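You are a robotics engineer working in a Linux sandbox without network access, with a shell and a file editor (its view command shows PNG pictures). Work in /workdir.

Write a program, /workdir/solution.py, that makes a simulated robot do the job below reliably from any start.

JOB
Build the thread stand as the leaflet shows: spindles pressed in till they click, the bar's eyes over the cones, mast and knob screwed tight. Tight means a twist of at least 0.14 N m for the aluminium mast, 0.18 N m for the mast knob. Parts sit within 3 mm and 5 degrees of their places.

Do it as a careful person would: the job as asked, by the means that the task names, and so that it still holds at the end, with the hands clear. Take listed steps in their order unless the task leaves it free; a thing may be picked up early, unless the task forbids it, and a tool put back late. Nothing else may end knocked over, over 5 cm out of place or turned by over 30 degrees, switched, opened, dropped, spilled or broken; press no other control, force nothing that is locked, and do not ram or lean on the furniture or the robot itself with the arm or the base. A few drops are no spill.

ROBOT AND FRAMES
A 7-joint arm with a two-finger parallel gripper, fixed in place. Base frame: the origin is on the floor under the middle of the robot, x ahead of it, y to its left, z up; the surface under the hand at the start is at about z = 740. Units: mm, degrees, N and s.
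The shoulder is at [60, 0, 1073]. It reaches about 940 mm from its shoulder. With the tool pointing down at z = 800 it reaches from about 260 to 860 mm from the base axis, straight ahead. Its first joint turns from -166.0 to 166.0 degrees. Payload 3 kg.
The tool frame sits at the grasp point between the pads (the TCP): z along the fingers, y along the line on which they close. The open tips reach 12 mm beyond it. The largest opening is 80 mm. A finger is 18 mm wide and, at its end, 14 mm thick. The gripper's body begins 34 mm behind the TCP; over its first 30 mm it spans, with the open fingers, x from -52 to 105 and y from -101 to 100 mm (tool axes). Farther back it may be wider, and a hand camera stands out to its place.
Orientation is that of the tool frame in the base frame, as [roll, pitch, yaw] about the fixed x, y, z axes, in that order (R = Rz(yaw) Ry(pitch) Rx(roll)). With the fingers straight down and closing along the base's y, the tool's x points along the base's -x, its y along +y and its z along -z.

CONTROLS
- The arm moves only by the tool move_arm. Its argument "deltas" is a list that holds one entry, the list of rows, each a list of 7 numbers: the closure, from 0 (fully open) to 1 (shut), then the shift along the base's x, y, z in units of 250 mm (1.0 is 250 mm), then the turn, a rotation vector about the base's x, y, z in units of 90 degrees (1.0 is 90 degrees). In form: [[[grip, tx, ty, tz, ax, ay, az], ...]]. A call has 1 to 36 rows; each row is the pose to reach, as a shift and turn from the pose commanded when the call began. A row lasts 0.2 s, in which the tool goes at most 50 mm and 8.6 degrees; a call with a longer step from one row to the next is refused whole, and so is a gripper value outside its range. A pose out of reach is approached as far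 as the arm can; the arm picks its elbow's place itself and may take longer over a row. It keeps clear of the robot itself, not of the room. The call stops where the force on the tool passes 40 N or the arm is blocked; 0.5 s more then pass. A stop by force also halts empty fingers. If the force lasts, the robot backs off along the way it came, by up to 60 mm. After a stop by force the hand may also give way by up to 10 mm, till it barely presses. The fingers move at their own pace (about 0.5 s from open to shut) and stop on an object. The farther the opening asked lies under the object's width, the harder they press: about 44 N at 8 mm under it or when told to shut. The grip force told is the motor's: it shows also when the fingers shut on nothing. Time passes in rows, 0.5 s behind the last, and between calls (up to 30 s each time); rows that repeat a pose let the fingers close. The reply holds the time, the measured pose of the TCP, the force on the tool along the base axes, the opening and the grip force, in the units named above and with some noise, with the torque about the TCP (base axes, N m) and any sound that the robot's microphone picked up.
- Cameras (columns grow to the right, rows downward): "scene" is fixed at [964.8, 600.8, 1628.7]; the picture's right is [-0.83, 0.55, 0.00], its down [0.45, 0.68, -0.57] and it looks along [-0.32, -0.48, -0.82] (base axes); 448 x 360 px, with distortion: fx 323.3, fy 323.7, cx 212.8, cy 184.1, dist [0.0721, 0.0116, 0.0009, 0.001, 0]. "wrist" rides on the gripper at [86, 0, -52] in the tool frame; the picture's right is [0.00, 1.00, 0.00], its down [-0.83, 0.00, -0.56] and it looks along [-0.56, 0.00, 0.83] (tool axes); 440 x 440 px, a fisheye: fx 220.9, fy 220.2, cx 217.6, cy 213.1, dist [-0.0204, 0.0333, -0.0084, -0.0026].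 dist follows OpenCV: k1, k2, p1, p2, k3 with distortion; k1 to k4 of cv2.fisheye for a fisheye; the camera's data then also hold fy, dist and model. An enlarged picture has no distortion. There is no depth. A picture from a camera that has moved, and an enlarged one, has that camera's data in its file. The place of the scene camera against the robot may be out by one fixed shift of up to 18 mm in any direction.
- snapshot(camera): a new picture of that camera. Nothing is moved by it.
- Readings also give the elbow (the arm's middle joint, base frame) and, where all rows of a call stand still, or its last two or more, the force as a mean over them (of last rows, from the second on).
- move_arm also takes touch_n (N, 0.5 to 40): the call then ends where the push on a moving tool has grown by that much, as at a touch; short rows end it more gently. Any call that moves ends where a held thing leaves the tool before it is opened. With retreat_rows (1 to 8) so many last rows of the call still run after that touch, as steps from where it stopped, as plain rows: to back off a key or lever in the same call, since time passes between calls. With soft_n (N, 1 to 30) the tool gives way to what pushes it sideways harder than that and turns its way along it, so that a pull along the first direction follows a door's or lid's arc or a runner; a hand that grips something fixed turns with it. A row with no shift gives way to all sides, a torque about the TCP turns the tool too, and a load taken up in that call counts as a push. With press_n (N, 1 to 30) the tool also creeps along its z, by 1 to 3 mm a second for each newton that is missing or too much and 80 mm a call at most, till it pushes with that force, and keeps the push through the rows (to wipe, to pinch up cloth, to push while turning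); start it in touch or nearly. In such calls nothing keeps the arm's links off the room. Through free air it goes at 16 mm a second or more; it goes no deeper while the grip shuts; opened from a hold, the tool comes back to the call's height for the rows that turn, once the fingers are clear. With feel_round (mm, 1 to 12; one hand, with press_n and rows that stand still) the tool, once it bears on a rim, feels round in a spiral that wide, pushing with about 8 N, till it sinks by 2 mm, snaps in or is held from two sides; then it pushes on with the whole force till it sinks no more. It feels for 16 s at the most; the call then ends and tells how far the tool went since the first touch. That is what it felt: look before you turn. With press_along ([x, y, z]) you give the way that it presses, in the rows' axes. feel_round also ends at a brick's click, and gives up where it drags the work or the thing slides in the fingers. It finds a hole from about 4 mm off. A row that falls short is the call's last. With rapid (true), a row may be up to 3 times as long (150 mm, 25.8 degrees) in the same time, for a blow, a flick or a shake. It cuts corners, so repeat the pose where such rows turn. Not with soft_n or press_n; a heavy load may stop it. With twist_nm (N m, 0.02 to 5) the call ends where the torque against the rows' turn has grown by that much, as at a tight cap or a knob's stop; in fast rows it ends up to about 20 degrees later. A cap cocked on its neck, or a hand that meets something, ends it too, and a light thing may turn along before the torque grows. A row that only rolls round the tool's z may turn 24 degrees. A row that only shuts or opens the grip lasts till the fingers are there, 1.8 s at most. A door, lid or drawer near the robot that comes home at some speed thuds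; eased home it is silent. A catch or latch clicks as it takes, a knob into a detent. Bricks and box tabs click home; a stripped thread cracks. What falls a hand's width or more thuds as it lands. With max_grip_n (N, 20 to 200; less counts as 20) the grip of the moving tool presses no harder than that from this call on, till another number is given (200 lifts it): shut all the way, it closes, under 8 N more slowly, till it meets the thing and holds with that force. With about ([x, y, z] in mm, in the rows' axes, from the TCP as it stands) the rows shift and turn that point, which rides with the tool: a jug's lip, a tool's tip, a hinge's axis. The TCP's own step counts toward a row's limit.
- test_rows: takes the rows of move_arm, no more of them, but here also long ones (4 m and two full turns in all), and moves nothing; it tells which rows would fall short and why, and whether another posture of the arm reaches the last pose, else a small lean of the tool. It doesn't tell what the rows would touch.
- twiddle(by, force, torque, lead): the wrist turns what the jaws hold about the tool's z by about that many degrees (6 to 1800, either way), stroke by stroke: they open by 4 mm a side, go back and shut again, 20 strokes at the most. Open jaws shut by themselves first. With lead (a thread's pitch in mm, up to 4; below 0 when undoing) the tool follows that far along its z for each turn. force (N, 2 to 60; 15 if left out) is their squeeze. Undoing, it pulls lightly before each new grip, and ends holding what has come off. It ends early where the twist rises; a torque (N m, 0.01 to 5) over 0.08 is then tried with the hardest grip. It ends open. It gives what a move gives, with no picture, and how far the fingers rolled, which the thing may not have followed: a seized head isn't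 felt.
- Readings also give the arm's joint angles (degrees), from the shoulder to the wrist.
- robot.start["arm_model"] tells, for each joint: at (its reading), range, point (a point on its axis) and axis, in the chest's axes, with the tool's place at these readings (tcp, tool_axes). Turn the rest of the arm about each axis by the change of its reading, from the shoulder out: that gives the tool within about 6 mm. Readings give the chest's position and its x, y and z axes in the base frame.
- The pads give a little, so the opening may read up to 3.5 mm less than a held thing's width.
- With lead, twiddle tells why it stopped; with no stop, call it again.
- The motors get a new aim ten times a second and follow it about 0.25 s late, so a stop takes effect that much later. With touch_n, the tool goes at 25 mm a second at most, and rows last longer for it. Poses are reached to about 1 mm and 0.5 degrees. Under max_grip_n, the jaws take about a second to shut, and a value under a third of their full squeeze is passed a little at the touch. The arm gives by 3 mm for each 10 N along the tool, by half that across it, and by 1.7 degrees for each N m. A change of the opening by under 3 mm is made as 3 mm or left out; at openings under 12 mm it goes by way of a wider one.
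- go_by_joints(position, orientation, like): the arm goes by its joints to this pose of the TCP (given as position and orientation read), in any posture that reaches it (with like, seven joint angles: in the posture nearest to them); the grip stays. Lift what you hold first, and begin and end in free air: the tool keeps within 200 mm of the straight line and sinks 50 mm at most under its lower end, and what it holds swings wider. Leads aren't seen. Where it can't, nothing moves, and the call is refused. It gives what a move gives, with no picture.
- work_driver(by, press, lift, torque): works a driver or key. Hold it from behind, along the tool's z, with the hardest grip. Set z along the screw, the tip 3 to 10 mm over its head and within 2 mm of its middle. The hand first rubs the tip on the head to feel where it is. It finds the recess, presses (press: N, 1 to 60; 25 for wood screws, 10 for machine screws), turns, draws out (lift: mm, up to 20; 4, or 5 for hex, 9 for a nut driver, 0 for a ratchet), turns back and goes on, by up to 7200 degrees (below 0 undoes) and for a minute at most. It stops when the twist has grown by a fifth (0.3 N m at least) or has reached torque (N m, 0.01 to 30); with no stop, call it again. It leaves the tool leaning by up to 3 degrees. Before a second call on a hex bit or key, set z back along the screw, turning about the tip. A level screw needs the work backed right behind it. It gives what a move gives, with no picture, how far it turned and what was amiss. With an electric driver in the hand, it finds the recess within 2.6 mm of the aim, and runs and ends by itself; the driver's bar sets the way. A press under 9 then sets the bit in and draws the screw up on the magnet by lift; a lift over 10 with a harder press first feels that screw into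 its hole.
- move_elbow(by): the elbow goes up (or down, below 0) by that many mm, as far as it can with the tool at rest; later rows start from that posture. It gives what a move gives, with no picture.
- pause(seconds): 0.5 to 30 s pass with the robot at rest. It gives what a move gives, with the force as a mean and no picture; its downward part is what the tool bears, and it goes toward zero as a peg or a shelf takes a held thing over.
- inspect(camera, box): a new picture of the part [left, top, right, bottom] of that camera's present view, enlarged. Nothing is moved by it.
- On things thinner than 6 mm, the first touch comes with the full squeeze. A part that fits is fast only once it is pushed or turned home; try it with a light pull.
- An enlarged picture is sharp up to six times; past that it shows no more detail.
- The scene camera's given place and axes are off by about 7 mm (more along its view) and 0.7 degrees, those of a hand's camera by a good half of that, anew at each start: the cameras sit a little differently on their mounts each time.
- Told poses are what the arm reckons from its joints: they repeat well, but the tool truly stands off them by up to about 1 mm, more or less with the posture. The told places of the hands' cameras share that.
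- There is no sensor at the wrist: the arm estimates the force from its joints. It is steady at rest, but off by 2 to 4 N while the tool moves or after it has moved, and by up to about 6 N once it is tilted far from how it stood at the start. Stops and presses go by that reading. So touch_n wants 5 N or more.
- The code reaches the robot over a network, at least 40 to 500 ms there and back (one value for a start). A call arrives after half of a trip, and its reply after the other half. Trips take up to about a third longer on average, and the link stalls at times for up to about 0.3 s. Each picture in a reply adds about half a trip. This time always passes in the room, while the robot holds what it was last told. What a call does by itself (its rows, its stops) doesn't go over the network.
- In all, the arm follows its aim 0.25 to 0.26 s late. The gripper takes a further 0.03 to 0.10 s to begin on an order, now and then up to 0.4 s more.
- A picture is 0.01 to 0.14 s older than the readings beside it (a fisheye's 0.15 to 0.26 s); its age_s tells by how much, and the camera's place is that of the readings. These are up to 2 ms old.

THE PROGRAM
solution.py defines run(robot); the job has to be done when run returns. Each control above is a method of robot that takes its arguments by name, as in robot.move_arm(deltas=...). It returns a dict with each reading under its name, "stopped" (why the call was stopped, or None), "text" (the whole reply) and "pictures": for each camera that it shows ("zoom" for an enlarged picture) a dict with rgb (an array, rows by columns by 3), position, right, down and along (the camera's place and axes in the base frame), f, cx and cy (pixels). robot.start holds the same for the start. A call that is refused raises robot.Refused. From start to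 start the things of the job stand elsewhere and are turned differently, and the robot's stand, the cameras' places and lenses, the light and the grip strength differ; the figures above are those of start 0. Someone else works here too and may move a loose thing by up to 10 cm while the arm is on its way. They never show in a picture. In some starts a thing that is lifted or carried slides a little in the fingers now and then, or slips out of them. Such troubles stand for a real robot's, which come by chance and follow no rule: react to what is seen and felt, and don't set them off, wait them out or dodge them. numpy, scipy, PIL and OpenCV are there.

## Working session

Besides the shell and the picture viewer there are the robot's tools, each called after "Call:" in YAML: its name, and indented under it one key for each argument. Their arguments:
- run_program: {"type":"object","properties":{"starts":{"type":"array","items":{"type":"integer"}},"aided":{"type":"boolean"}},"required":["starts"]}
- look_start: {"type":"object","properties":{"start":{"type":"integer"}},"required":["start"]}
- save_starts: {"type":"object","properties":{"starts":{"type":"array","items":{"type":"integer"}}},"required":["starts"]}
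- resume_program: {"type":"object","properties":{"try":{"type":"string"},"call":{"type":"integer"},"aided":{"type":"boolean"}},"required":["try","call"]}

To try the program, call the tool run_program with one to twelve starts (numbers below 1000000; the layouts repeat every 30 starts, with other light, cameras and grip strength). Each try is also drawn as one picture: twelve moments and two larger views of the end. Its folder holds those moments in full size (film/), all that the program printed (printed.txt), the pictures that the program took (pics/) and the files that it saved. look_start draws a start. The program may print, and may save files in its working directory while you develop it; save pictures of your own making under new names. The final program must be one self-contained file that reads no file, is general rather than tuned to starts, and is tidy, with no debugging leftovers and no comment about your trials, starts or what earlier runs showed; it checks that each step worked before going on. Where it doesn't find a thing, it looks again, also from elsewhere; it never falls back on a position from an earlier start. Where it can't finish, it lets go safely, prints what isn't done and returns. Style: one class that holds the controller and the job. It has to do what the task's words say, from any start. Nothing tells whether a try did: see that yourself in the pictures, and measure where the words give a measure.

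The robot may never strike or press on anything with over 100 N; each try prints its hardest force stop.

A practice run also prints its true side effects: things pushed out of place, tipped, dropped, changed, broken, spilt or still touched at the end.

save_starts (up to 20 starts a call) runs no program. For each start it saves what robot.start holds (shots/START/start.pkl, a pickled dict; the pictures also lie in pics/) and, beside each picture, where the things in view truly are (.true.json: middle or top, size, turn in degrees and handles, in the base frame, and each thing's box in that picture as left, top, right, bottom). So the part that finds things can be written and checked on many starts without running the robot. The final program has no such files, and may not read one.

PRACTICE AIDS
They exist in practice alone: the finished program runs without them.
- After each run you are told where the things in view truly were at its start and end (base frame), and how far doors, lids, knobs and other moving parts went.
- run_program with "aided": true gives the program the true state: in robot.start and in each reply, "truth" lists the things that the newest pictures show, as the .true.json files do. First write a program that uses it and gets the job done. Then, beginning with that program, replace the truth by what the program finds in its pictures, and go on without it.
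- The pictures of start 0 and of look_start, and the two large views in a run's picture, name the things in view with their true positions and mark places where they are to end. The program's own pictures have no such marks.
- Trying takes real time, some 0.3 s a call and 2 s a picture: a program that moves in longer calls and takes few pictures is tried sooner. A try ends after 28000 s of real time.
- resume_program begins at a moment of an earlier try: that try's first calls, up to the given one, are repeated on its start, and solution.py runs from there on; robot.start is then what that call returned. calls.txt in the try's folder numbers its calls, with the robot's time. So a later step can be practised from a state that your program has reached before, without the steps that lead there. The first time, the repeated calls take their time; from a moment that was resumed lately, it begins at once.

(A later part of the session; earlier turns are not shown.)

```bash
cd /workdir; cat src/c_camera.py src/d_match.py
```

```text
    # ------------------------------------------------------------------ pictures

    def view_of(self, picture, wrist):
        view = {key: picture[key] for key in ('f', 'cx', 'cy')}
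        view.update(rgb=np.asarray(picture['rgb']), eye=np.array(picture['position'], float),
                    axes=unit([picture[key] for key in ('right', 'down', 'along')]),
                    fy=picture.get('fy', picture['f']), model=picture.get('model'), dist=picture.get('dist'),
                    tool=self.tool if wrist else None, opening=self.opening, load=self.load_points(), maps={})
        return view

    def snapshot(self, camera='wrist'):
        return self.view_of(self.call('snapshot', camera=camera)['pictures'][camera], camera == 'wrist')

    def close_up(self, place, size, camera='wrist'):
        """An enlarged picture that shows about `size` mm around a place."""
        lens = self.lenses[camera]
        if camera == 'wrist':
            moved = self.tool @ np.linalg.inv(lens['tool'])
            lens = dict(lens, eye=apply(moved, [lens['eye']])[0], axes=lens['axes'] @ moved[:3, :3].T, tool=self.tool)
        middle, distance = self.project(lens, np.asarray(place, float))
        height, width = lens['rgb'].shape[:2]
        half = np.clip(np.arctan(size / 2 / distance) * lens['f'], 36, 140)
        middle = np.clip(middle, half, np.array([width, height]) - half)
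        box = [int(round(v)) for v in (*(middle - half), *(middle + half))]
        return self.view_of(self.call('inspect', camera=camera, box=box)['pictures']['zoom'], camera == 'wrist')

    def true_camera(self, view, error=None):
        """A view's eye and axes, with the hand camera's mounting error taken out."""
        if view['tool'] is None:
            return view['eye'], view['axes']
        error, tool = self.camera_error if error is None else error, view['tool'][:3, :3]
        return view['eye'] + tool @ error[:3], view['axes'] @ turn(tool @ error[3:]).T

    def project(self, view, points, error=None):
        """Pixels of points, and their distances from the camera."""
        eye, axes = self.true_camera(view, error)
        x, y, z = np.moveaxis((points - eye) @ axes.T, -1, 0)
        off_axis, k = np.hypot(x, y) + 1e-9, view['dist']
        if view['model'] == 'fisheye':
            angle = np.minimum(np.arctan2(off_axis, z), 1.5)
            scale = angle * np.polyval([*k[::-1], 1], angle ** 2) / off_axis
        else:
            scale = 1 / np.maximum(z, 0.2 * off_axis)
            if view['model']:
                scale = scale * np.polyval([k[4], k[1], k[0], 1], np.minimum((off_axis * scale) ** 2, 1.5))
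        pixels = np.stack([view['f'] * x * scale + view['cx'], view['fy'] * y * scale + view['cy']], axis=-1)
        return pixels, np.hypot(off_axis, z)

    def hidden(self, points, eye, bodies, depth=1.0):
        """Which points lie behind one of these (kind, pose) bodies, seen from the eye(s)."""
        reach = np.linalg.norm(eye - points, axis=-1, keepdims=True)
        steps = np.minimum(np.r_[2:20:2, 20:100:4, 100:340:8], reach - 25)
        rays = points[..., None, :] + steps[..., None] * ((eye - points) / reach)[..., None, :]
        covered = np.zeros(rays.shape[:-1], bool)
        for kind, where in bodies:
            local = (rays - where[:3, 3]) @ where[:3, :3]
            low, high = self.bounds(kind)
            near = ((local > low) & (local < high)).all(axis=-1)
            if near.any():
                covered[near] |= distance_to(kind, local[near]) < -depth
        return covered.any(axis=-1)

    def bodies(self, *but):
        return [(kind_of(name), where) for name, where in self.around().items() if name not in but]

    def go_to_view(self, place, name=None, others=(), distance=230.0, tilts=(0, 17, 34), yaw_apart=0):
        """Aims the hand camera at a place, from a side that adds to the other views."""
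        grid = np.array(list(itertools.product(np.arange(0, 360, 15.0), tilts, (1.0, 1.25, 1.6))))
        axes = tool_axes(grid[:, 0], grid[:, 1])
        eyes = place - (distance * grid[:, 2:]) * (axes @ CAMERA_ALONG)
        goals = pose(eyes - axes @ CAMERA_AT, axes)
        joints, room = self.postures(goals)
        merit = -np.abs(joints - self.joints).sum(axis=1) / 100 - 4 * grid[:, 2]
        if name in SEATS:
            merit -= grid[:, 1] / 15
        for view in others:
            merit += np.minimum(angle_between(view['eye'] - place, eyes - place), 42) / 6
            merit += np.minimum(angle_between(view['tool'][:3, 0] * (1, 1, 0), axes[..., 0] * (1, 1, 0)), yaw_apart) / 10
        around = place + skin(rounds=[(0, 0, 0, 8, 14, 14)], gap=12.0)
        good = np.flatnonzero(room > 8)
        good = good[self.clearance(goals[good], joints[good], load=self.load_points()) > 22]
        merit[good] -= 12 * self.hidden(around[None], eyes[good, None], self.bodies(name)).mean(axis=1)
        good = good[np.argsort(-merit[good])]
        for best, winding in [(best, False) for best in good[:12]] + [(best, True) for best in good[:3]]:
            rows = self.find_way(goals[best], winding)
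            if rows is not None:
                return self.follow(rows)
        raise Setback('no place to look from')

    # ------------------------------------------------------------------ matching shapes to pictures

    def middle(self, name):
        return np.mean(self.bounds(kind_of(name)), axis=0)

    def slack(self, name):
        """How freely a thing's pose is fitted. Till the camera is calibrated, any thing's height is in doubt."""
        return FREE_SLACK if name in SEATS else FLAT_SLACK + np.array([0, 0, 4 * (not self.calibrated), 0, 0, 0])

    def look_of(self, name, thin=1):
        """A thing's edges and colour spots; for a turned part, as seen from 60 angles off its axis."""
        kind = kind_of(name)
        if (name, thin) not in self.looks:
            if kind in TURNED:
                angles = np.radians(np.arange(1.5, 180, 3))
                eyes = self.middle(name) + 260 * np.c_[np.sin(angles), 0 * angles, np.cos(angles)]
                looks = [turned_look(kind, eye) for eye in eyes]
            else:
                looks = [flat_look(kind)]
            edges = np.array([edge[::thin] for edge, _ in looks])
            spots = np.array([[point for point, _ in spot] for _, spot in looks], float)
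            points = np.concatenate([edges[..., :3], spots], axis=1)
            shown = np.ones(points.shape[:2], bool)
            if kind in TURNED:
                shown = ~self.hidden(points, eyes[:, None], [(kind, np.eye(4))], depth=0.4)
            colours = [list(COLOURS).index(colour or name.split()[0]) for _, colour in looks[0][1]]
            self.looks[name, thin] = points, edges[..., 3:], shown, np.array(colours)
        return self.looks[name, thin]

    def outline(self, name, poses, view, thin=1):
        """For each pose: the edge points and spots in the base frame, the edges' directions, and what shows."""
        points, directions, shown, _ = self.look_of(name, thin)
        eye = apply(np.linalg.inv(poses), [view['eye']])[:, 0] - self.middle(name)
        side, facing = np.zeros(len(poses), int), True
        if name == 'bar':
            half = np.ptp(self.bounds(name), axis=0) / 2
            facing = (np.trunc(1.001 * (points - self.middle(name)) / half) * eye[:, None] > half).any(axis=-1)
        elif kind_of(name) in TURNED:
            side = np.minimum(angle_between(eye, UP) // 3, 59).astype(int)
            poses = poses @ pose(axes=yawed(bearing_of(eye)))
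        return apply(poses, points[side]), directions[side] @ np.swapaxes(poses[:, :3, :3], 1, 2), shown[side] & facing

    def open_pixels(self, view, name=None):
        """Where the picture shows neither the hand nor, unless they are sought, its load or the leaflet."""
        in_hand = name is not None and name == self.held
        leaflet = None if in_hand or name == 'leaflet' else self.things.get('leaflet')
        key = 'open', in_hand, leaflet is not None and leaflet.tobytes()
        if key not in view['maps']:
            mask = np.zeros(view['rgb'].shape[:2], np.uint8)
            mask[3:-3, 3:-3] = 1
            shapes = []
            if view['tool'] is not None:
                fingers = [skin([box], gap=30.0) + (0, view['opening'] / 2, 0) for box in FINGER_BOXES]
                palm = [skin([(-20, 20, y, y + 20, -55, -35.5)], gap=30.0) for y in range(-100, 100, 20)]
                load = [] if in_hand or view['load'] is None else [view['load']]
                shapes = [apply(view['tool'], shape) for shape in fingers + [f * (1, -1, 1) for f in fingers] + palm + load]
                if view['model']:
                    rows, columns = np.indices(mask.shape)
                    mask[np.hypot(columns - view['cx'], rows - view['cy']) > 1.12 * view['f']] = 0
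            if leaflet is not None:
                shapes += [apply(leaflet, [(x + dx, p * LEAFLET_LEAN, p * LEAFLET_TOP) for dx in (0, 60) for p in (q, q + 0.25)])
                           for x in np.arange(-LEAFLET_HALF, LEAFLET_HALF, 60) for q in np.arange(0, 1, 0.25)]
            for shape in shapes:
                hull = cv2.convexHull(np.round(self.project(view, shape)[0]).astype(np.int32))
                cv2.fillConvexPoly(mask, hull, 0)
            view['maps'][key] = cv2.erode(mask, np.ones((5, 5), np.uint8)).astype(bool)
        return view['maps'][key]

    def in_sight(self, view, name, points, at):
        """Which points of a thing, at these pixels, are hidden by neither the hand nor the leaflet."""
        seen = self.open_pixels(view, name)[at]
        if 'leaflet' in self.things:
            leaflet = self.things['leaflet']
            face = leaflet[:3, :3] @ (0, -LEAFLET_TOP, LEAFLET_LEAN)
            before = ((points - leaflet[:3, 3]) @ face) * ((view['eye'] - leaflet[:3, 3]) @ face) > 0
            seen = seen | before & self.open_pixels(view, 'leaflet')[at]
        return seen

    @staticmethod
    def shades(view):
        """The picture at a common brightness."""
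        if 'shades' not in view['maps']:
            image = cv2.GaussianBlur(view['rgb'].astype(np.float32), (0, 0), 0.8)
            view['maps']['shades'] = image / (np.median(image) + 30)
        return view['maps']['shades']

    def colour_map(self, view):
        """How well each pixel agrees with each of the colours, from 0 to 1."""
        if 'colours' not in view['maps']:
            logs = np.log(cv2.GaussianBlur(view['rgb'].astype(np.float32), (0, 0), 0.7) + 8)
            light = logs.mean(axis=2)
            light = light - np.median(light[self.open_pixels(view, 'leaflet')])
            values = np.dstack([logs[..., 0] - logs[..., 1], logs[..., 2] - logs[..., 1], light])
            maps = [np.minimum(values - limits[0::2], limits[1::2] - values) / (0.06, 0.1, 0.3)
                    for limits in np.array(list(COLOURS.values()))]
            view['maps']['colours'] = np.clip(np.min(maps, axis=3) + 0.7, 0, 1).astype(np.float32)
        return view['maps']['colours']

    def edge_map(self, view, blur):
        """Edges as complex numbers that point at twice the angle of their normals, spread by `blur` pixels."""
        blur = 2 ** (np.round(2 * np.log2(max(blur, 1.0))) / 2)
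        if blur not in view['maps']:
            image = self.shades(view)
            across, down = (cv2.Sobel(image, cv2.CV_32F, *order) / 8 for order in ((1, 0), (0, 1)))
            field = np.dstack([(across ** 2 - down ** 2).sum(axis=2), 2 * (across * down).sum(axis=2)])
            field /= cv2.dilate(np.linalg.norm(field, axis=2), np.ones((5, 5), np.uint8))[..., None] + 0.02 ** 2
            field = cv2.GaussianBlur(field, (0, 0), blur) * np.hypot(1, blur / 1.1)
            field = field[..., 0] + 1j * field[..., 1]
            view['maps'][blur] = field / np.maximum(1, np.abs(field))
        return view['maps'][blur]

    @staticmethod
    def pixel_index(view, pixels):
        limits = np.array(view['rgb'].shape[1::-1]) - 1
        columns, rows = np.moveaxis(np.clip(pixels + 0.5, 0, limits).astype(int), -1, 0)
        return rows, columns

    def evidence(self, name, poses, view, blur, thin=1, covered=None):
        """What a view says for a thing at each of these poses.

        Per edge point: how well it lies on an edge (within `blur` mm), the angle that it spans, its distance, whether
        the thing shows it and whether the view does. Then the sum of the spots' colour matches, and their number.
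        """
        points, directions, shown = self.outline(name, poses, view, thin)
        count = directions.shape[1]
        pixels, distance = self.project(view, points)
        along = (self.project(view, points[:, :count] + directions)[0] - pixels[:, :count]) @ (1, 1j)
        length = np.abs(along) + 1e-9
        rows, columns = self.pixel_index(view, pixels)
        seen = shown & self.in_sight(view, name, points, (rows, columns))
        if covered is not None:
            seen &= ~covered
        field = self.edge_map(view, blur * view['f'] / np.median(distance))[rows[:, :count], columns[:, :count]]
        spots = self.colour_map(view)[self.look_of(name, thin)[3], rows[:, count:], columns[:, count:]]
        return (-(field * np.conj(along / length) ** 2).real, length / view['f'], distance[:, :count], shown[:, :count],
                seen[:, :count], (spots * seen[:, count:]).sum(axis=1), seen[:, count:].sum(axis=1))

    def covers(self, name, poses, views):
        """For each view and pose, which of a thing's points lie behind other things."""
        return [self.hidden(self.outline(name, poses, view)[0], view['eye'], self.bodies(name, 'leaflet')) for view in views]

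    def score(self, name, poses, views, blur=0.6, thin=1, covers=None):
        """How well a thing at each of these poses explains the views' edges and colours, from 0 to 1."""
        if covers is None:
            covers = self.covers(name, poses, views) if len(poses) == 1 and thin == 1 else [None] * len(views)
        sums = np.zeros((5, len(poses)))
        for view, covered in zip(views, covers):
            edges, span, distance, shown, seen, *spots = self.evidence(name, poses, view, blur, thin, covered)
            length = span * distance
            sums += [(edges * length * seen).sum(axis=1), (length * seen).sum(axis=1), *spots,
                     (length * shown).sum(axis=1) / len(views)]
        least = sums[4] * (0.3 if len(views) == 1 else 0.9)
        off_colour = 0.85 * (1 - sums[2] / np.maximum(sums[3], 1))
        return np.maximum(sums[0], 0) / np.maximum(sums[1], least) * (1 - off_colour)

    def held_support(self, name, in_hands, looks, blur):
        """For a part at each pose in the hand: the support for its rings and for its flanks, and how much of each shows.

        Each look is a list of like views from different places; an edge counts as far as all of them show it.
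        """
        flank = np.abs(self.look_of(name)[1][..., 2]).max(axis=0) > 0.5
        sums = 0
        for views in looks:
            evidence = [self.evidence(name, view['tool'] @ in_hands, view, blur) for view in views]
            _, span, distance, _, seen, _, _ = evidence[-1]
            span = span * seen * np.sqrt(distance / 100)
            edges = np.min([edges for edges, *_ in evidence], axis=0)
            sums = sums + np.array([(edges - 0.1) * span, span]) @ np.c_[~flank, flank]
        return sums

    def nudged(self, name, poses, by, frame=None):
        """Poses shifted by by[:3] and turned by by[3:], about the thing's middle or in the given frame."""
        if frame is None:
            frame = pose(apply(poses, [self.middle(name)])[..., 0, :])
        shift, twist = (np.einsum('...ij,...j->...i', frame[..., :3, :3], part) for part in (by[..., :3], by[..., 3:]))
        if kind_of(name) in TURNED:
            twist = twist - poses[..., :3, 2] * np.sum(twist * poses[..., :3, 2], axis=-1, keepdims=True)
        return pose(frame[..., :3, 3] + shift, turn(twist)) @ shifted(poses, -frame[..., :3, 3])

    def climb(self, name, poses, views, slack, frame=None, blur=3.0, tries=50):
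        """Improves each pose by random steps that shrink; slack gives their first size."""
        random = np.random.default_rng(0)
        covers = [np.repeat(covered, tries, axis=0) for covered in self.covers(name, poses, views)]
        for size in (1, 1, 0.7, 0.7, 0.5, 0.35, 0.25, 0.15):
            steps = random.normal(size=(len(poses), tries, 6)) * slack * size * random.uniform(0.2, 1, (len(poses), tries, 1))
            steps[:, 0] = 0
            trials = self.nudged(name, poses[:, None], steps, frame)
            scores = self.score(name, trials.reshape(-1, 4, 4), views, blur * size, covers=covers).reshape(len(poses), tries)
            poses = trials[np.arange(len(poses)), scores.argmax(axis=1)]
        return poses[np.argsort(-scores.max(axis=1))]

    def edge_matches(self, name, where, view, reach):
        """Pairs a thing's edge points with the picture's nearest clear edges, up to `reach` mm away."""
        points, directions, shown = (part[0] for part in self.outline(name, where[None], view))
        points, shown = points[:len(directions)], shown[:len(directions)]
        pixels, distance = self.project(view, points)
        along = self.project(view, points + directions)[0] - pixels
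        weight = np.linalg.norm(along, axis=1) * distance / view['f']
        keep = shown & (weight > 0.15) & self.in_sight(view, name, points, self.pixel_index(view, pixels))
        others = self.bodies(name, 'leaflet') + ([] if kind_of(name) in TURNED else [(kind_of(name), where)])
        keep[keep] = ~self.hidden(points[keep], self.true_camera(view)[0], others)
        if not keep.any():
            return None
        pixels, normals, scale = pixels[keep], unit(along[keep, ::-1] * (1, -1)), view['f'] / np.median(distance)
        span = max(1.5, reach * scale)
        offsets = np.arange(-np.ceil(span) - 2, np.ceil(span) + 2.1, 0.5)
        profile = 0
        for aside in (-1.2, 0, 1.2):
            at = (pixels + aside * unit(along[keep]))[:, None] + offsets[:, None] * normals[:, None]
            profile = profile + cv2.remap(self.shades(view), at.astype(np.float32), None, cv2.INTER_LINEAR,
                                          borderMode=cv2.BORDER_REPLICATE) / 3
        slope, offsets = np.linalg.norm(profile[:, 2:] - profile[:, :-2], axis=2), offsets[2:-2]
        before, slope, after = slope[:, :-2], slope[:, 1:-1], slope[:, 2:]
        clear = slope / (slope + 0.04) * (slope >= before) * (slope > after) * (slope > 0.008)
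        best = np.arange(len(pixels)), (clear * np.exp(-(offsets / span) ** 2)).argmax(axis=1)
        offset = offsets[best[1]] + 0.25 * (after - before)[best] / np.maximum((2 * slope - before - after)[best], 1e-6)
        return (apply(np.linalg.inv(where), points[keep]), pixels + np.clip(offset, -span - 2, span + 2)[:, None] * normals,
                normals / (0.5 + 0.1 * scale), clear[best] * weight[keep])

    def fit(self, name, where, views, slack, frame=None, reach=2.0, seen_at=None):
        """Least-squares fit of a pose to the views' edges.

        Given the pose at which each view alone shows the thing, the camera's mounting is fitted too.
        """
        calibrate = seen_at is not None
        spread = np.r_[slack, [5.0] * 3 + [0.6] * 3 if calibrate else [0.0] * 6]
        free = np.flatnonzero(spread)
        known, x = np.r_[np.zeros(6), self.camera_error * (not calibrate)], np.zeros(len(free))
        if calibrate:
            x[-6:] = self.camera_error / spread[6:]

        def unpack(x):
            values = known.copy()
            values[free] += x * spread[free]
            return self.nudged(name, where, values[:6], frame), values[6:]

        def misses(x, matches):
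            moved, error = unpack(x)
            return np.concatenate([np.sum((self.project(view, apply(moved, points), error)[0] - pixels) * normals, axis=1)
                                   for view, (points, pixels, normals, _) in matches])
        for part in (1, 1, 0.6, 0.4, 0.3):
            moved, self.camera_error = unpack(x)
            matches = [(view, self.edge_matches(name, seen, view, reach * part))
                       for view, seen in zip(views, seen_at or [moved] * len(views))]
            matches = [match for match in matches if match[1] is not None]
            if not matches:
                break
            trust = np.concatenate([match[3] for _, match in matches])
            for tolerance in (30, 10, 3) if seen_at else (1.5 * reach * part,) * 3:
                miss = misses(x, matches)
                slopes = np.array([misses(x + step, matches) - miss for step in 0.001 * np.eye(len(x))]) / 0.001
                weighted = slopes * trust / (1 + (miss / tolerance) ** 2)
                x = x - np.linalg.solve(weighted @ slopes.T + np.eye(len(x)), weighted @ miss + x)
            seen_at = None
        moved, self.camera_error = unpack(x)
        return moved

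    def search(self, name, views):
        """The pose within reach that best explains the views, and its score. Places that have changed come first."""
        kind, middle = kind_of(name), self.middle(name)
        loose, width = name in SEATS, np.ptp(self.bounds(kind), axis=0)[:2].min()
        step = {'leaflet': 16.0, 'tray': 12.0, 'foot': 8.0, 'cone': 8.0}.get(kind, 5.0)
        places = np.array(list(itertools.product(np.arange(-1000, 1000, step), repeat=2)))
        places = places[(np.hypot(*places.T) < 1000) & (np.hypot(*places.T) > 250)]
        if 'foot' in self.things and name != 'foot':
            places = places[np.linalg.norm(places - self.things['foot'][:2, 3], axis=1) < (650 if loose else 480)]
        taken = [(self.centre(other), 0.8 * width) for other in self.around() if other != name and kind_of(other) == kind]
        for centre, radius in taken + [(centre, 30) for other, centre in self.ruled_out if other == name]:
            places = places[np.linalg.norm(places - centre[:2], axis=1) > radius]
        colour = np.bincount(self.look_of(name)[3]).argmax()

        def stands_out(centres):
            return self.novelty(views, centres) if kind in ('spindle', 'mast') else self.set_off(name, views, centres)
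        found = []
        for (tilt, height), support in itertools.product(RESTS[kind], (0, BOARD, 2 * BOARD) if loose else (0,)):
            round_ = kind in TURNED and tilt % 180 == 0
            yaws = np.arange(0, 180 if kind in ('bar', 'tray') else 360, 360 if round_ else 15 if kind in TURNED else 6.0)
            axes = yawed(yaws) @ turn([tilt, 0.0, 0])
            centres = np.c_[places, np.full(len(places), TABLE + support + height)]
            share = self.colour_share(views, centres, colour, width / 4)
            weight = stands_out(centres) * (1 + self.novelty(views, centres))
            likely = np.argsort(-share * weight * (share > 0.4))[:min(np.sum(share > 0.4), 24000 // len(axes))]
            poses = pose(centres[likely, None] - axes @ middle, axes).reshape(-1, 4, 4)
            scores = np.concatenate([self.score(name, poses[i:i + 2000], views, 0.7 * step, thin=3)
                                     for i in range(0, len(poses), 2000)] + [[]]) * np.repeat(weight[likely], len(axes))
            best = np.argsort(-scores)[:200]
            found += [(scores[i], poses[i]) for i in best[self.has_room(name, poses[best])]]
        starts, marks = [], np.vstack([middle, np.diag([0, 0, 30] if kind in TURNED else [60, 0, 0])])
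        for _, where in sorted(found, key=lambda item: -item[0]):
            if len(starts) < 10 and all(np.abs(apply(where - other, marks)).max() > 2 * step for other in starts):
                starts.append(where)
        if not starts:
            return None, 0.0
        ends = self.climb(name, np.array(starts), views, self.slack(name) * (1 if loose else step / 8), blur=0.6 * step)
        centres = apply(ends, [middle])[:, 0]
        scores = self.score(name, ends, views, 2.0, covers=self.covers(name, ends, views))
        scores *= self.has_room(name, ends) * stands_out(centres)
        best = np.argmax(scores * (1 + self.novelty(views, centres)) + (scores > FOUND))
        return ends[best], scores[best]

    def has_room(self, name, poses):
        """Which poses do not have a part within another thing, save where it is made to fit."""
        room = np.full(len(poses), np.inf)
        if name in SEATS and name != 'bar':
            core = apply(poses, np.outer((0.4, 1, 1.6), self.middle(name)))
            for kind, where in self.bodies(name):
                if kind in ('rack', 'tray', 'foot', 'leaflet'):
                    room = np.minimum(room, np.median(distance_to(kind, apply(np.linalg.inv(where), core)), axis=1))
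        return (room > 2.5) | (poses[:, 2, 2] > 0.9) & (name != 'knob')

    def set_off(self, name, views, places):
        """How far the surroundings of places suit a thing, from 0 to 1: the knob is no corner of something orange."""
        if name != 'knob':
            return np.ones(len(places))
        return np.clip(1.9 - 5 * self.colour_share(views, places, list(COLOURS).index('orange'), 30.0), 0, 1)

    def novelty(self, views, places):
        """How far places look other than in the first overviews, from near 0 to 1."""
        def colours(view):
            at = self.pixel_index(view, self.project(view, places)[0])
            return np.where(self.open_pixels(view)[at][:, None], cv2.GaussianBlur(self.shades(view), (0, 0), 1.8)[at], np.nan)
        before = np.array([colours(view) for view in self.first_overviews or views])
        change = np.array([np.fmin.reduce(np.linalg.norm(colours(view) - before, axis=2)) for view in views])
        return np.clip(np.nansum(change, axis=0) / (np.isfinite(change).sum(axis=0) + 0.1) / 0.2, 0.05, 1)

    def colour_share(self, views, places, colour, size):
        """The mean share of a colour within `size` mm of places, over the views that show them."""
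        total, count = np.zeros((2, len(places)))
        for view in views:
            pixels, distance = self.project(view, places)
            at = self.pixel_index(view, pixels)
            seen = self.open_pixels(view)[at]
            if seen.any():
                blur = size * view['f'] / np.median(distance[seen])
                total += seen * cv2.GaussianBlur(self.colour_map(view)[colour], (0, 0), blur)[at]
                count += seen
        return total / np.maximum(count, 1) - 0.2 / (count + 1)
```

```bash
cd /workdir; cat src/e_find.py src/f_plan.py
```

```text
    # ------------------------------------------------------------------ finding things

    def centre(self, name):
        return apply(self.things[name], [self.middle(name)])[0]

    def picture_of(self, name):
        return self.close_up(self.centre(name), 1.15 * np.ptp(self.bounds(kind_of(name)), axis=0).max() + 35)

    def overview(self, bearing, radius=640.0):
        """A wide picture, looking straight down."""
        axes = tool_axes(bearing, 34.0)
        self.travel(pose(yawed(bearing) @ (radius, 0, TABLE + 450) - axes @ CAMERA_AT, axes))
        return self.close_up(yawed(bearing) @ (radius + 60, 0, TABLE), 640)

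    def find(self, name, views):
        """Looks for a thing in these views: first at its last place, then everywhere."""
        if name in self.things:
            last = self.things[name]
            where = self.climb(name, last[None], views, self.slack(name))[0]
            if self.score(name, where[None], views, 2.0)[0] > FOUND + 0.1:
                self.things[name] = last if near(where, last, 2, 1) else where
                return True
        where, score = self.search(name, views)
        if score > FOUND:
            self.things[name] = where
        return score > FOUND

    def find_work(self):
        """Finds the leaflet and the foot, beginning where the scene camera is aimed."""
        scene = self.lenses['scene']
        aim = scene['eye'] + scene['axes'][2] * (TABLE - scene['eye'][2]) / scene['axes'][2, 2]
        for aside in (0, 30, -30, 60, -60):
            views = [self.overview(bearing_of(aim) + aside), self.snapshot()]
            self.find('leaflet', views)
            if self.find('foot', views):
                self.things.pop('leaflet', None)
                return views[1]
        raise Setback('the foot is not found')

    def find_boards(self, views):
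        """Finds the two boards. The rack is the one, and lies the way round, that shows its parts."""
        if 'rack' in self.things and self.score('rack', self.things['rack'][None], views, 3.0)[0] > FOUND:
            return
        self.things.pop('rack', None)
        boards = [self.things.pop(name) for name in [n for n in ('tray', 'other tray') if self.find(n, views)]]
        ways = [(i, board @ pose(axes=yawed(flip))) for i, board in enumerate(boards) for flip in (0.0, 180.0)]
        scores = [sum(self.score(name, (rack @ pose(place))[None], views, 4.0)[0] for name, place in ON_RACK.items())
                  for _, rack in ways]
        if max(scores, default=0) > FOUND:
            index, self.things['rack'] = ways[np.argmax(scores)]
            self.things.update({name: self.things['rack'] @ pose(place) for name, place in ON_RACK.items()
                                if name not in (*self.built, self.held)})
            del boards[index]
        self.things.update(zip(('tray', 'other tray'), boards))

    def find_parts(self):
        """Finds the boards and the loose parts in the overviews. Tells whether none is missing."""
        self.find_boards(self.overviews)
        return all([name in self.things and kind_of(name) in ('spindle', 'mast') or self.find(name, self.overviews)
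                    for name in SEATS if name not in (*self.built, self.held)])

    def survey(self):
        """Looks down on the work from several sides and finds all that is not yet built."""
        views = [] if 'foot' in self.things else [self.find_work()]
        bearing = bearing_of(self.centre('foot'))
        for stations in (((23, 640), (0, 640), (-23, 640)), ((-40, 560), (-12, 740), (12, 740), (40, 560), (0, 520))):
            views += [self.overview(bearing + aside, radius) for aside, radius in stations]
            self.overviews = [view for view in views if not view['model']]
            if all([self.find('leaflet', views), self.find('foot', self.overviews), self.find_parts()]):
                break
        if 'leaflet' not in self.things or 'mast' not in self.things and not self.calibrated:
            raise Setback('the tall things are not found')
        self.floor = TABLE
        self.first_overviews = self.first_overviews or self.overviews
        self.move_built()

    def calibrate(self):
        """Looks at the foot from all round, which gives both its place and how the hand camera is mounted."""
        def seen_in(view):
            where = self.climb('foot', self.things['foot'][None], [view], 1.5 * self.slack('foot'), blur=5.0, tries=200)
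            return self.fit('foot', where[0], [view], self.slack('foot'))
        views, seen_at = [], []
        for _ in range(5):
            self.go_to_view(self.centre('foot'), 'foot', views, tilts=(-15, 0, 34), yaw_apart=80)
            views.append(self.close_up(self.centre('foot'), 210))
            seen_at.append(seen_in(views[-1]))
            if self.score('foot', seen_at[-1][None], views[-1:])[0] < FOUND:
                raise Setback('the foot does not show where it was')
        where = self.fit('foot', on_table(seen_at[-1]), views, FLAT_SLACK, seen_at=seen_at)
        seen_at = [where] * len(views) + [self.climb('foot', where[None], [view], FLAT_SLACK)[0] for view in self.overviews]
        where = self.fit('foot', where, views + self.overviews, FLAT_SLACK, seen_at=seen_at)
        if min(self.score('foot', where[None], [view])[0] for view in views) < FOUND:
            self.camera_error = np.zeros(6)
            raise Setback('the views of the foot do not agree')
        self.things['foot'], self.calibrated = where, True
        self.things['leaflet'] = self.climb('leaflet', on_table(self.things['leaflet'])[None], self.overviews, FLAT_SLACK)[0]
        for name in ('rack', 'tray', 'other tray'):
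            self.things.pop(name, None)
        self.find_parts()

    def move_built(self):
        self.things.update({name: self.seat(name) for name in self.built})

    def lookalikes(self, name, views):
        """Poses that the first looks at a part may confuse with its last one, the likeliest first.

        It may be nearer or farther. A long one that lies may be shifted along itself, and be turned over. The bar on
        the mast may point any way.
        """
        last, centre, size = self.things[name], self.centre(name), np.ptp(self.bounds(kind_of(name)), axis=0)
        if name not in SEATS or len(views) > 2:
            return np.array([last])
        along, ray = last[:3, size.argmax()], unit(centre - views[0]['eye'])
        up, turns, slides = unit(UP - along[2] * along), [np.eye(3)], [0]
        if name == 'bar' and centre[2] > TABLE + SEATS[name][2]:
            turns = yawed(np.arange(-90, 90, 5.0))
        elif size.max() > 60 and abs(along[2]) < 0.5:
            slides = np.arange(-40, 41, 4)
            level = np.c_[along, np.cross(up, along), up] @ last[:3, :3].T
            turns += [level, turn(90 * along) @ level] if name == 'bar' else [turn(180 * up)]
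        depths = np.arange(-15, 16, 3) if len(views) > 1 else [0]
        poses = np.array([pose(centre + depth * ray + slide * along, turned) @ shifted(last, -centre)
                          for turned, depth, slide in itertools.product(turns, depths, slides)])
        return poses[np.argsort(-self.score(name, poses, views, 2.0))]

    def refine(self, name, views):
        """Fits a thing's pose to close views. Tells whether each of them shows it there.

        Where the views leave a doubt, the thing is taken to stand upright.
        """
        last, slack = self.things[name], self.slack(name)
        ends = self.climb(name, np.array([last, last, *self.lookalikes(name, views)[:3]]), views, slack, blur=2.5)[:1]
        if name == 'knob':
            leans = np.vstack([ring(0, 0, 0, lean, count)[:, :3] for lean, count in ((0, 1), (15, 6), (30, 10), (90, 10), (180, 1))])
            starts = pose(apply(ends[0], [self.middle(name)]), turn(leans)) @ pose(-self.middle(name))
            ends = self.climb(name, starts, views, slack / 2, blur=1.5, tries=30)[:4]
        fits = [self.fit(name, where, views, slack) for where in ends]
        for where in (*fits, last):
            if angle_between(where[:3, 2], UP) < 12:
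                where = self.nudged(name, where, np.r_[0, 0, 0, swing(where[:3, 2], UP)])
                fits.append(self.fit(name, where, views, slack * (1, 1, 1, 0, 0, 1)))
        scores = np.array([[self.score(name, where[None], [view])[0] for view in views] for where in fits])
        scores *= self.set_off(name, views, apply(ends[0], [self.middle(name)]))
        tilts = angle_between(np.array(fits)[:, :3, 2], UP)
        best = np.argmax(scores.mean(axis=1) + 0.05 * (tilts < 0.01) + 0.05 * (tilts < 45))
        if scores[best].mean() < FOUND + 0.03 * (len(views) > 1) or scores[best].min() < 0.65 * FOUND:
            return False
        self.things[name] = fits[best]
        self.move_built()
        return True

    def measure(self, name):
        """Looks at a thing from two sides. Gives the views, or None if it is not at its last place."""
        views = []
        for _ in range(2):
            self.go_to_view(self.centre(name), name, views, 215 + self.middle(name)[2] * 0.8)
            views.append(self.picture_of(name))
            if not self.refine(name, views):
                return None
        return views

    def guesses(self, name):
        """Where a thing may be: at its last place, where a new survey shows it, or in one of its own places."""
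        yield self.things.get(name)
        for _ in range(2):
            if name != 'foot':
                self.things.pop(name, None)
            self.survey()
            yield self.things.get(name)
            if name in self.things and name in SEATS:
                self.ruled_out.append((name, self.centre(name)))
            if name in ON_RACK and 'rack' in self.things:
                yield self.things['rack'] @ pose(ON_RACK[name])
            if name in SEATS:
                yield self.seat(name)

    def locate(self, name):
        """Measures a thing, and searches for it if it has been moved. Gives the views."""
        self.ruled_out = []
        for guess in self.guesses(name):
            if guess is not None:
                self.things[name] = guess
                views = self.measure(name)
                if views:
                    return views
        if name != 'foot':
            self.things.pop(name, None)
        raise Setback(f'the {name} is not found')

    # ------------------------------------------------------------------ choosing grips

    def seat(self, name):
        return self.things['foot'] @ pose(SEATS[name])

    def world_at(self, name):
        """The things as they will stand when a part's turn has come."""
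        earlier = itertools.takewhile(lambda other: other != name, SEATS)
        return {**self.things, **{other: self.seat(other) for other in earlier}}

    def best_tool(self, name, where, in_hand, rise, things):
        """The best tool pose for holding a part at a pose, to be reached straight down from `rise` mm higher.

        Gives its merit and the pose, or None.
        """
        yaws = np.arange(0, 360, 5.0 if kind_of(name) in TURNED else 180.0)
        tools = where @ pose(axes=yawed(yaws)) @ np.linalg.inv(in_hand)
        tools = tools[tools[:, 2, 2] < 0.05]
        opening, merit = self.opening_for(name, in_hand), np.zeros(len(tools))
        if name in things:
            things = {**things, name: where}
        for height in (0, 6, *np.linspace(0, rise, 2 + int(rise / 30))[1:]):
            if not len(tools):
                return None
            raised = shifted(tools, UP * height)
            joints, room = self.postures(raised) if height in (0, rise) else (None, np.full(len(tools), 20))
            gap = self.clearance(raised, joints, opening, things=things, cap=10.0)
            merit = merit + (gap + np.minimum(room, 20) / 4) * (1 if height in (0, 6) else 1 / (1 + int(rise / 30)))
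            if height == 0:
                merit -= np.abs(joints[:, 6] - self.joints[6]) / 120
            good = (gap > (1.2 if height == 0 else 2.5)) & (room > 5)
            tools, merit = tools[good], merit[good]
        return (merit.max(), tools[merit.argmax()]) if len(tools) else None

    @staticmethod
    def holds(name):
        """The ways to have a part in the hand, the straight ones first, as (merit, its pose in the tool frame).

        From the side, the mast is only taken square by its shaft, which the pads' groove then keeps in line.
        """
        points, rolls = HANDLING[kind_of(name)].points, BAR_ROLLS if name == 'bar' else (0,)
        for roll, tilt, (rank, (x, z)), side in itertools.product(rolls, GRIP_TILTS, enumerate(points), (1.0, -1.0)):
            suits = {'bar': tilt < (70 if abs(x) > 40 else 40), 'mast': tilt == 90 if x else tilt < 40}.get(name, tilt > 40 or not x)
            if suits and (tilt or side > 0):
                tool = pose((0, 0, 4), turn([float(roll), 0, 0])) @ pose((-side * x, 0, z - 4), tool_axes(0.0, side * tilt))
                yield -2 * rank - tilt / 6 - 6 * (tilt > 0) - abs(roll), np.linalg.inv(tool)

    def grips(self, name, where, things, holds=None):
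        """The ways to pick a part up, as (merit, tool pose, the part in the hand). A spindle's ends are alike."""
        ways = [where]
        if kind_of(name) == 'spindle' and abs(where[2, 2]) < 0.7:
            ways.append(where @ pose(2 * self.middle(name), turn([180.0, 0, 0])))
        for (merit, in_hand), way in itertools.product(self.holds(name) if holds is None else holds, ways):
            if abs(angle_between(in_hand[:3, 2], -UP) - angle_between(way[:3, 2], UP)) < 70:
                best = self.best_tool(name, way, in_hand, 2 * HOVER, things)
                if best:
                    yield best[0] + merit, best[1], in_hand

    def seat_tool(self, name, in_hand, things):
        """The best tool pose for taking a part down to its seat, with its merit."""
        handling = HANDLING[kind_of(name)]
        rise = handling.entry - handling.low + HOVER
        return self.best_tool(name, shifted(self.seat(name), UP * handling.low), in_hand, rise, things)

    def direct_grip(self, name, where, things):
        """The best grip that serves both to pick a part up and to seat it, or None."""
        options = []
        for merit, tool, in_hand in self.grips(name, where, things):
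            at_seat = self.seat_tool(name, in_hand, things)
            if at_seat:
                options.append((merit + at_seat[0], tool, in_hand))
                if len(options) >= 8 or options[-1][0] > 72:
                    break
        return max(options, key=lambda option: option[0], default=None)

    @staticmethod
    def room_at(places, things):
        """The distance from places to the nearest of these (name, pose) things, up to 130 mm."""
        gaps = [distance_to(kind_of(name), apply(np.linalg.inv(where), places)) for name, where in things]
        return np.min(gaps, axis=0, initial=130.0)

    def free_poses(self, name):
        """Poses at which a part could be put down, clear of all else: upright and near ones first."""
        kind, things = kind_of(name), self.world_at(name)
        grid = np.array(list(itertools.product(np.arange(-800, 800, 25.0), repeat=2)))
        places = np.c_[grid, np.full(len(grid), TABLE)][np.abs(np.hypot(*grid.T) - 630) < 150]
        places = places[self.colour_share(self.overviews, places, list(COLOURS).index('mat'), 35.0) > 0.8]
        if 'tray' in things:
            places = np.vstack([places, apply(things['tray'], [(x, y, BOARD) for x in (-50, 0, 50) for y in (-35, 0, 35)])])
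        others = [item for item in (*things.items(), *self.things.items()) if item[0] not in (name, 'tray')]
        room = self.room_at(places + 10 * UP, others)
        merit = room - 0.15 * np.linalg.norm(places - self.centre(name), axis=1)
        chosen = []
        for i in np.argsort(-merit):
            if len(chosen) < 8 and room[i] > 65 and all(np.linalg.norm(places[i] - other) > 60 for other in chosen):
                chosen.append(places[i])
        rests = RESTS[kind][kind in ('spindle', 'mast'):1 + (kind in TURNED)] + RIGHTING.get(kind, [])
        for tilt, height in sorted(rests):
            cradles = apply(things['rack'], [CRADLE]) if kind == 'knob' and tilt == 90 and 'rack' in things else ()
            for place in (*cradles, *chosen):
                for yaw in (0,) if kind in TURNED and tilt == 0 else (180, 135, 225, 90, 270, 45, 315, 0):
                    axes = yawed(bearing_of(place) + yaw) @ turn([0.0, tilt, 0])
                    yield pose(place + height * UP - axes @ self.middle(name), axes)

    def settled(self, name, where):
        """The pose that a part comes to when it is let go on a level surface."""
        if kind_of(name) not in RIGHTING or not 20 < angle_between(where[:3, 2], UP) < 50:
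            return where
        radius, ahead = self.bounds(kind_of(name))[1][0], unit(where[:3, 2] * (1, 1, 0))
        rim = where[:3, 3] + radius * unit(np.cross(np.cross(UP, ahead), where[:3, 2]))
        return pose(rim - radius * ahead)

    def parkings(self, name, in_hands):
        """Where a part may come to rest, each with the first of these grips that gets it there and the tool's pose."""
        for where in self.free_poses(name):
            bests = ((index, self.best_tool(name, where, in_hand, 2 * HOVER, self.around()))
                     for index, in_hand in enumerate(in_hands))
            yield from itertools.islice(((self.settled(name, where), index, best[1]) for index, best in bests if best), 1)

    def best_grips(self, name, where):
        """The best way to pick a part up for each of its tilts in the hand."""
        grips = sorted(self.grips(name, where, self.things), key=lambda grip: -grip[0])
        tilts = [tuple(np.round(in_hand[:3, 2], 2)) for _, _, in_hand in grips]
        return [grip for index, grip in enumerate(grips) if tilts[:index].count(tilts[index]) < 2]

    def parking(self, name, in_hands):
        """Where to put a part so that it can be seated from there, or else after one more move.

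        Gives the index of the grip and the tool's pose, or None.
        """
        things = self.world_at(name)
        seating = [hold for hold in self.holds(name) if self.seat_tool(name, hold[1], things)]
        reached = []
        for where, *parking in self.parkings(name, in_hands):
            if any(self.grips(name, where, things, seating)):
                return parking
            reached.append((where, parking))
        for where, parking in reached[:4]:
            onward = self.parkings(name, [in_hand for _, _, in_hand in self.best_grips(name, where)])
            if any(any(self.grips(name, then, things, seating)) for then, _, _ in onward):
                return parking
        return reached[0][1] if reached and self.held else None

    def spare_room(self, tools, things, heights=(0,)):
        """For the shut hand at each of these poses and so much higher: the room to spare, below 0 where it lacks."""
        spare = np.full(len(tools), 99.0)
        for height in heights:
            good = spare > 0
            if good.any():
                raised = shifted(tools[good], height * UP)
                joints, room = self.postures(raised)
                gap = self.clearance(raised, joints, 0.0, things=things) - (5 if height > 10 else 2)
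                spare[good] = np.minimum(spare[good], np.minimum(gap, room - 5))
        return spare

    def touches(self, name, way):
        """Tool poses from which the shut fingers move a part that way, and whether they drag it.

        They stand behind it to push it. A low part can also be dragged by pressing on its top; a round one that lies,
        only along itself.
        """
        centre, body, axis = self.centre(name), apply(self.things[name], self.skin_of(name)), self.long_axis(name)
        axes = tool_axes(*np.array(list(itertools.product(np.arange(0, 360, 15.0), (0.0, 12, 24, -24, 45, 60)))).T)
        tips = pose(9 * np.sign(np.round(axes[:, 2, :1], 2)) * axes[:, :, 0] - 12 * axes[:, :, 2], axes)
        lane = body[np.abs((body - centre) @ np.cross(UP, way)) < 12]
        height = body[:, 2].min() + (0.7 if name == 'bar' else 0.3) * np.ptp(body[:, 2])
        ahead = (apply(tips, skin([(-9, 9, -14, 14, 0, 12)], gap=30.0)) @ way).max(axis=1)
        back = ((lane - centre) @ way).min() - 6 - ahead
        yield shifted(tips, np.r_[centre[:2], height] + np.outer(back, way)), False
        rolls = kind_of(name) in TURNED and abs(self.things[name][2, 2]) < 0.7
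        if np.ptp(body[:, 2]) < 35 and not (rolls and abs(way @ unit(axis)) < 0.97):
            for spot in centre + np.outer((0, 0.35, -0.35) if np.hypot(*axis[:2]) > 60 else (0,), axis):
                top = body[np.linalg.norm((body - spot)[:, :2], axis=1) < 18, 2].max()
                yield shifted(tips, np.r_[spot[:2], top]), True

    def long_axis(self, name):
        """The vector along a part's length."""
        column = 0 if name == 'bar' else 2
        return self.things[name][:3, column] * np.ptp(self.bounds(kind_of(name)), axis=0)[column]

    def shifts(self, name):
        """Level shifts that a part has room for, first those that take it farthest into the open for their length."""
        body = apply(self.things[name], self.skin_of(name))
        others = [item for item in self.things.items() if item[0] != name]
        on_edge = name == 'bar' and abs(self.things[name][2, 2]) < 0.7
        ways = ring(0, 0, 0, 1, 24)[:, :3] @ yawed(bearing_of(self.long_axis(name))).T

        def merit(shift):
            awkward = max(abs(np.hypot(*(self.centre(name) + shift)[:2]) - 620) - 120, 0)
            across = on_edge * abs(unit(shift) @ self.things[name][:3, 2])
            return self.room_at(body[::5] + shift + 30 * UP, others).mean() - awkward - np.linalg.norm(shift) / 5 + 300 * across
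        lengths = (15, 40) if on_edge else (40, 80, 140, 220)
        for shift in sorted(np.vstack([length * ways for length in lengths]), key=merit, reverse=True):
            parts = np.linspace(0, 1, 2 + int(np.linalg.norm(shift) / 10))
            gaps = [self.room_at(body + part * shift, others).min() for part in parts]
            if min(gaps) > min(gaps[0], 0) - 2:
                yield shift

    def stroke_for(self, name, shift):
        """A stroke of the shut fingers that shifts a part, as (first tool pose, last tool pose, drags), or None."""
        others = {other: where for other, where in self.things.items() if other != name}
        for tools, drags in self.touches(name, unit(shift)):
            if drags or np.linalg.norm(shift) < 100:
                run = shift + (0 if drags else 6) * unit(shift)
                spare = self.spare_room(tools, self.things, (5 * drags, 15, 2 * HOVER))
                for part in np.linspace(1, 0, 2 + int(np.linalg.norm(shift) / 30)):
                    good = spare > 0
                    heights = (0, 15, 2 * HOVER) if part == 1 else (0,)
                    spare[good] = np.minimum(spare[good], self.spare_room(shifted(tools[good], part * run), others, heights))
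                if spare.max() > 0:
                    return tools[spare.argmax()], shifted(tools[spare.argmax()], run), drags
        return None
```

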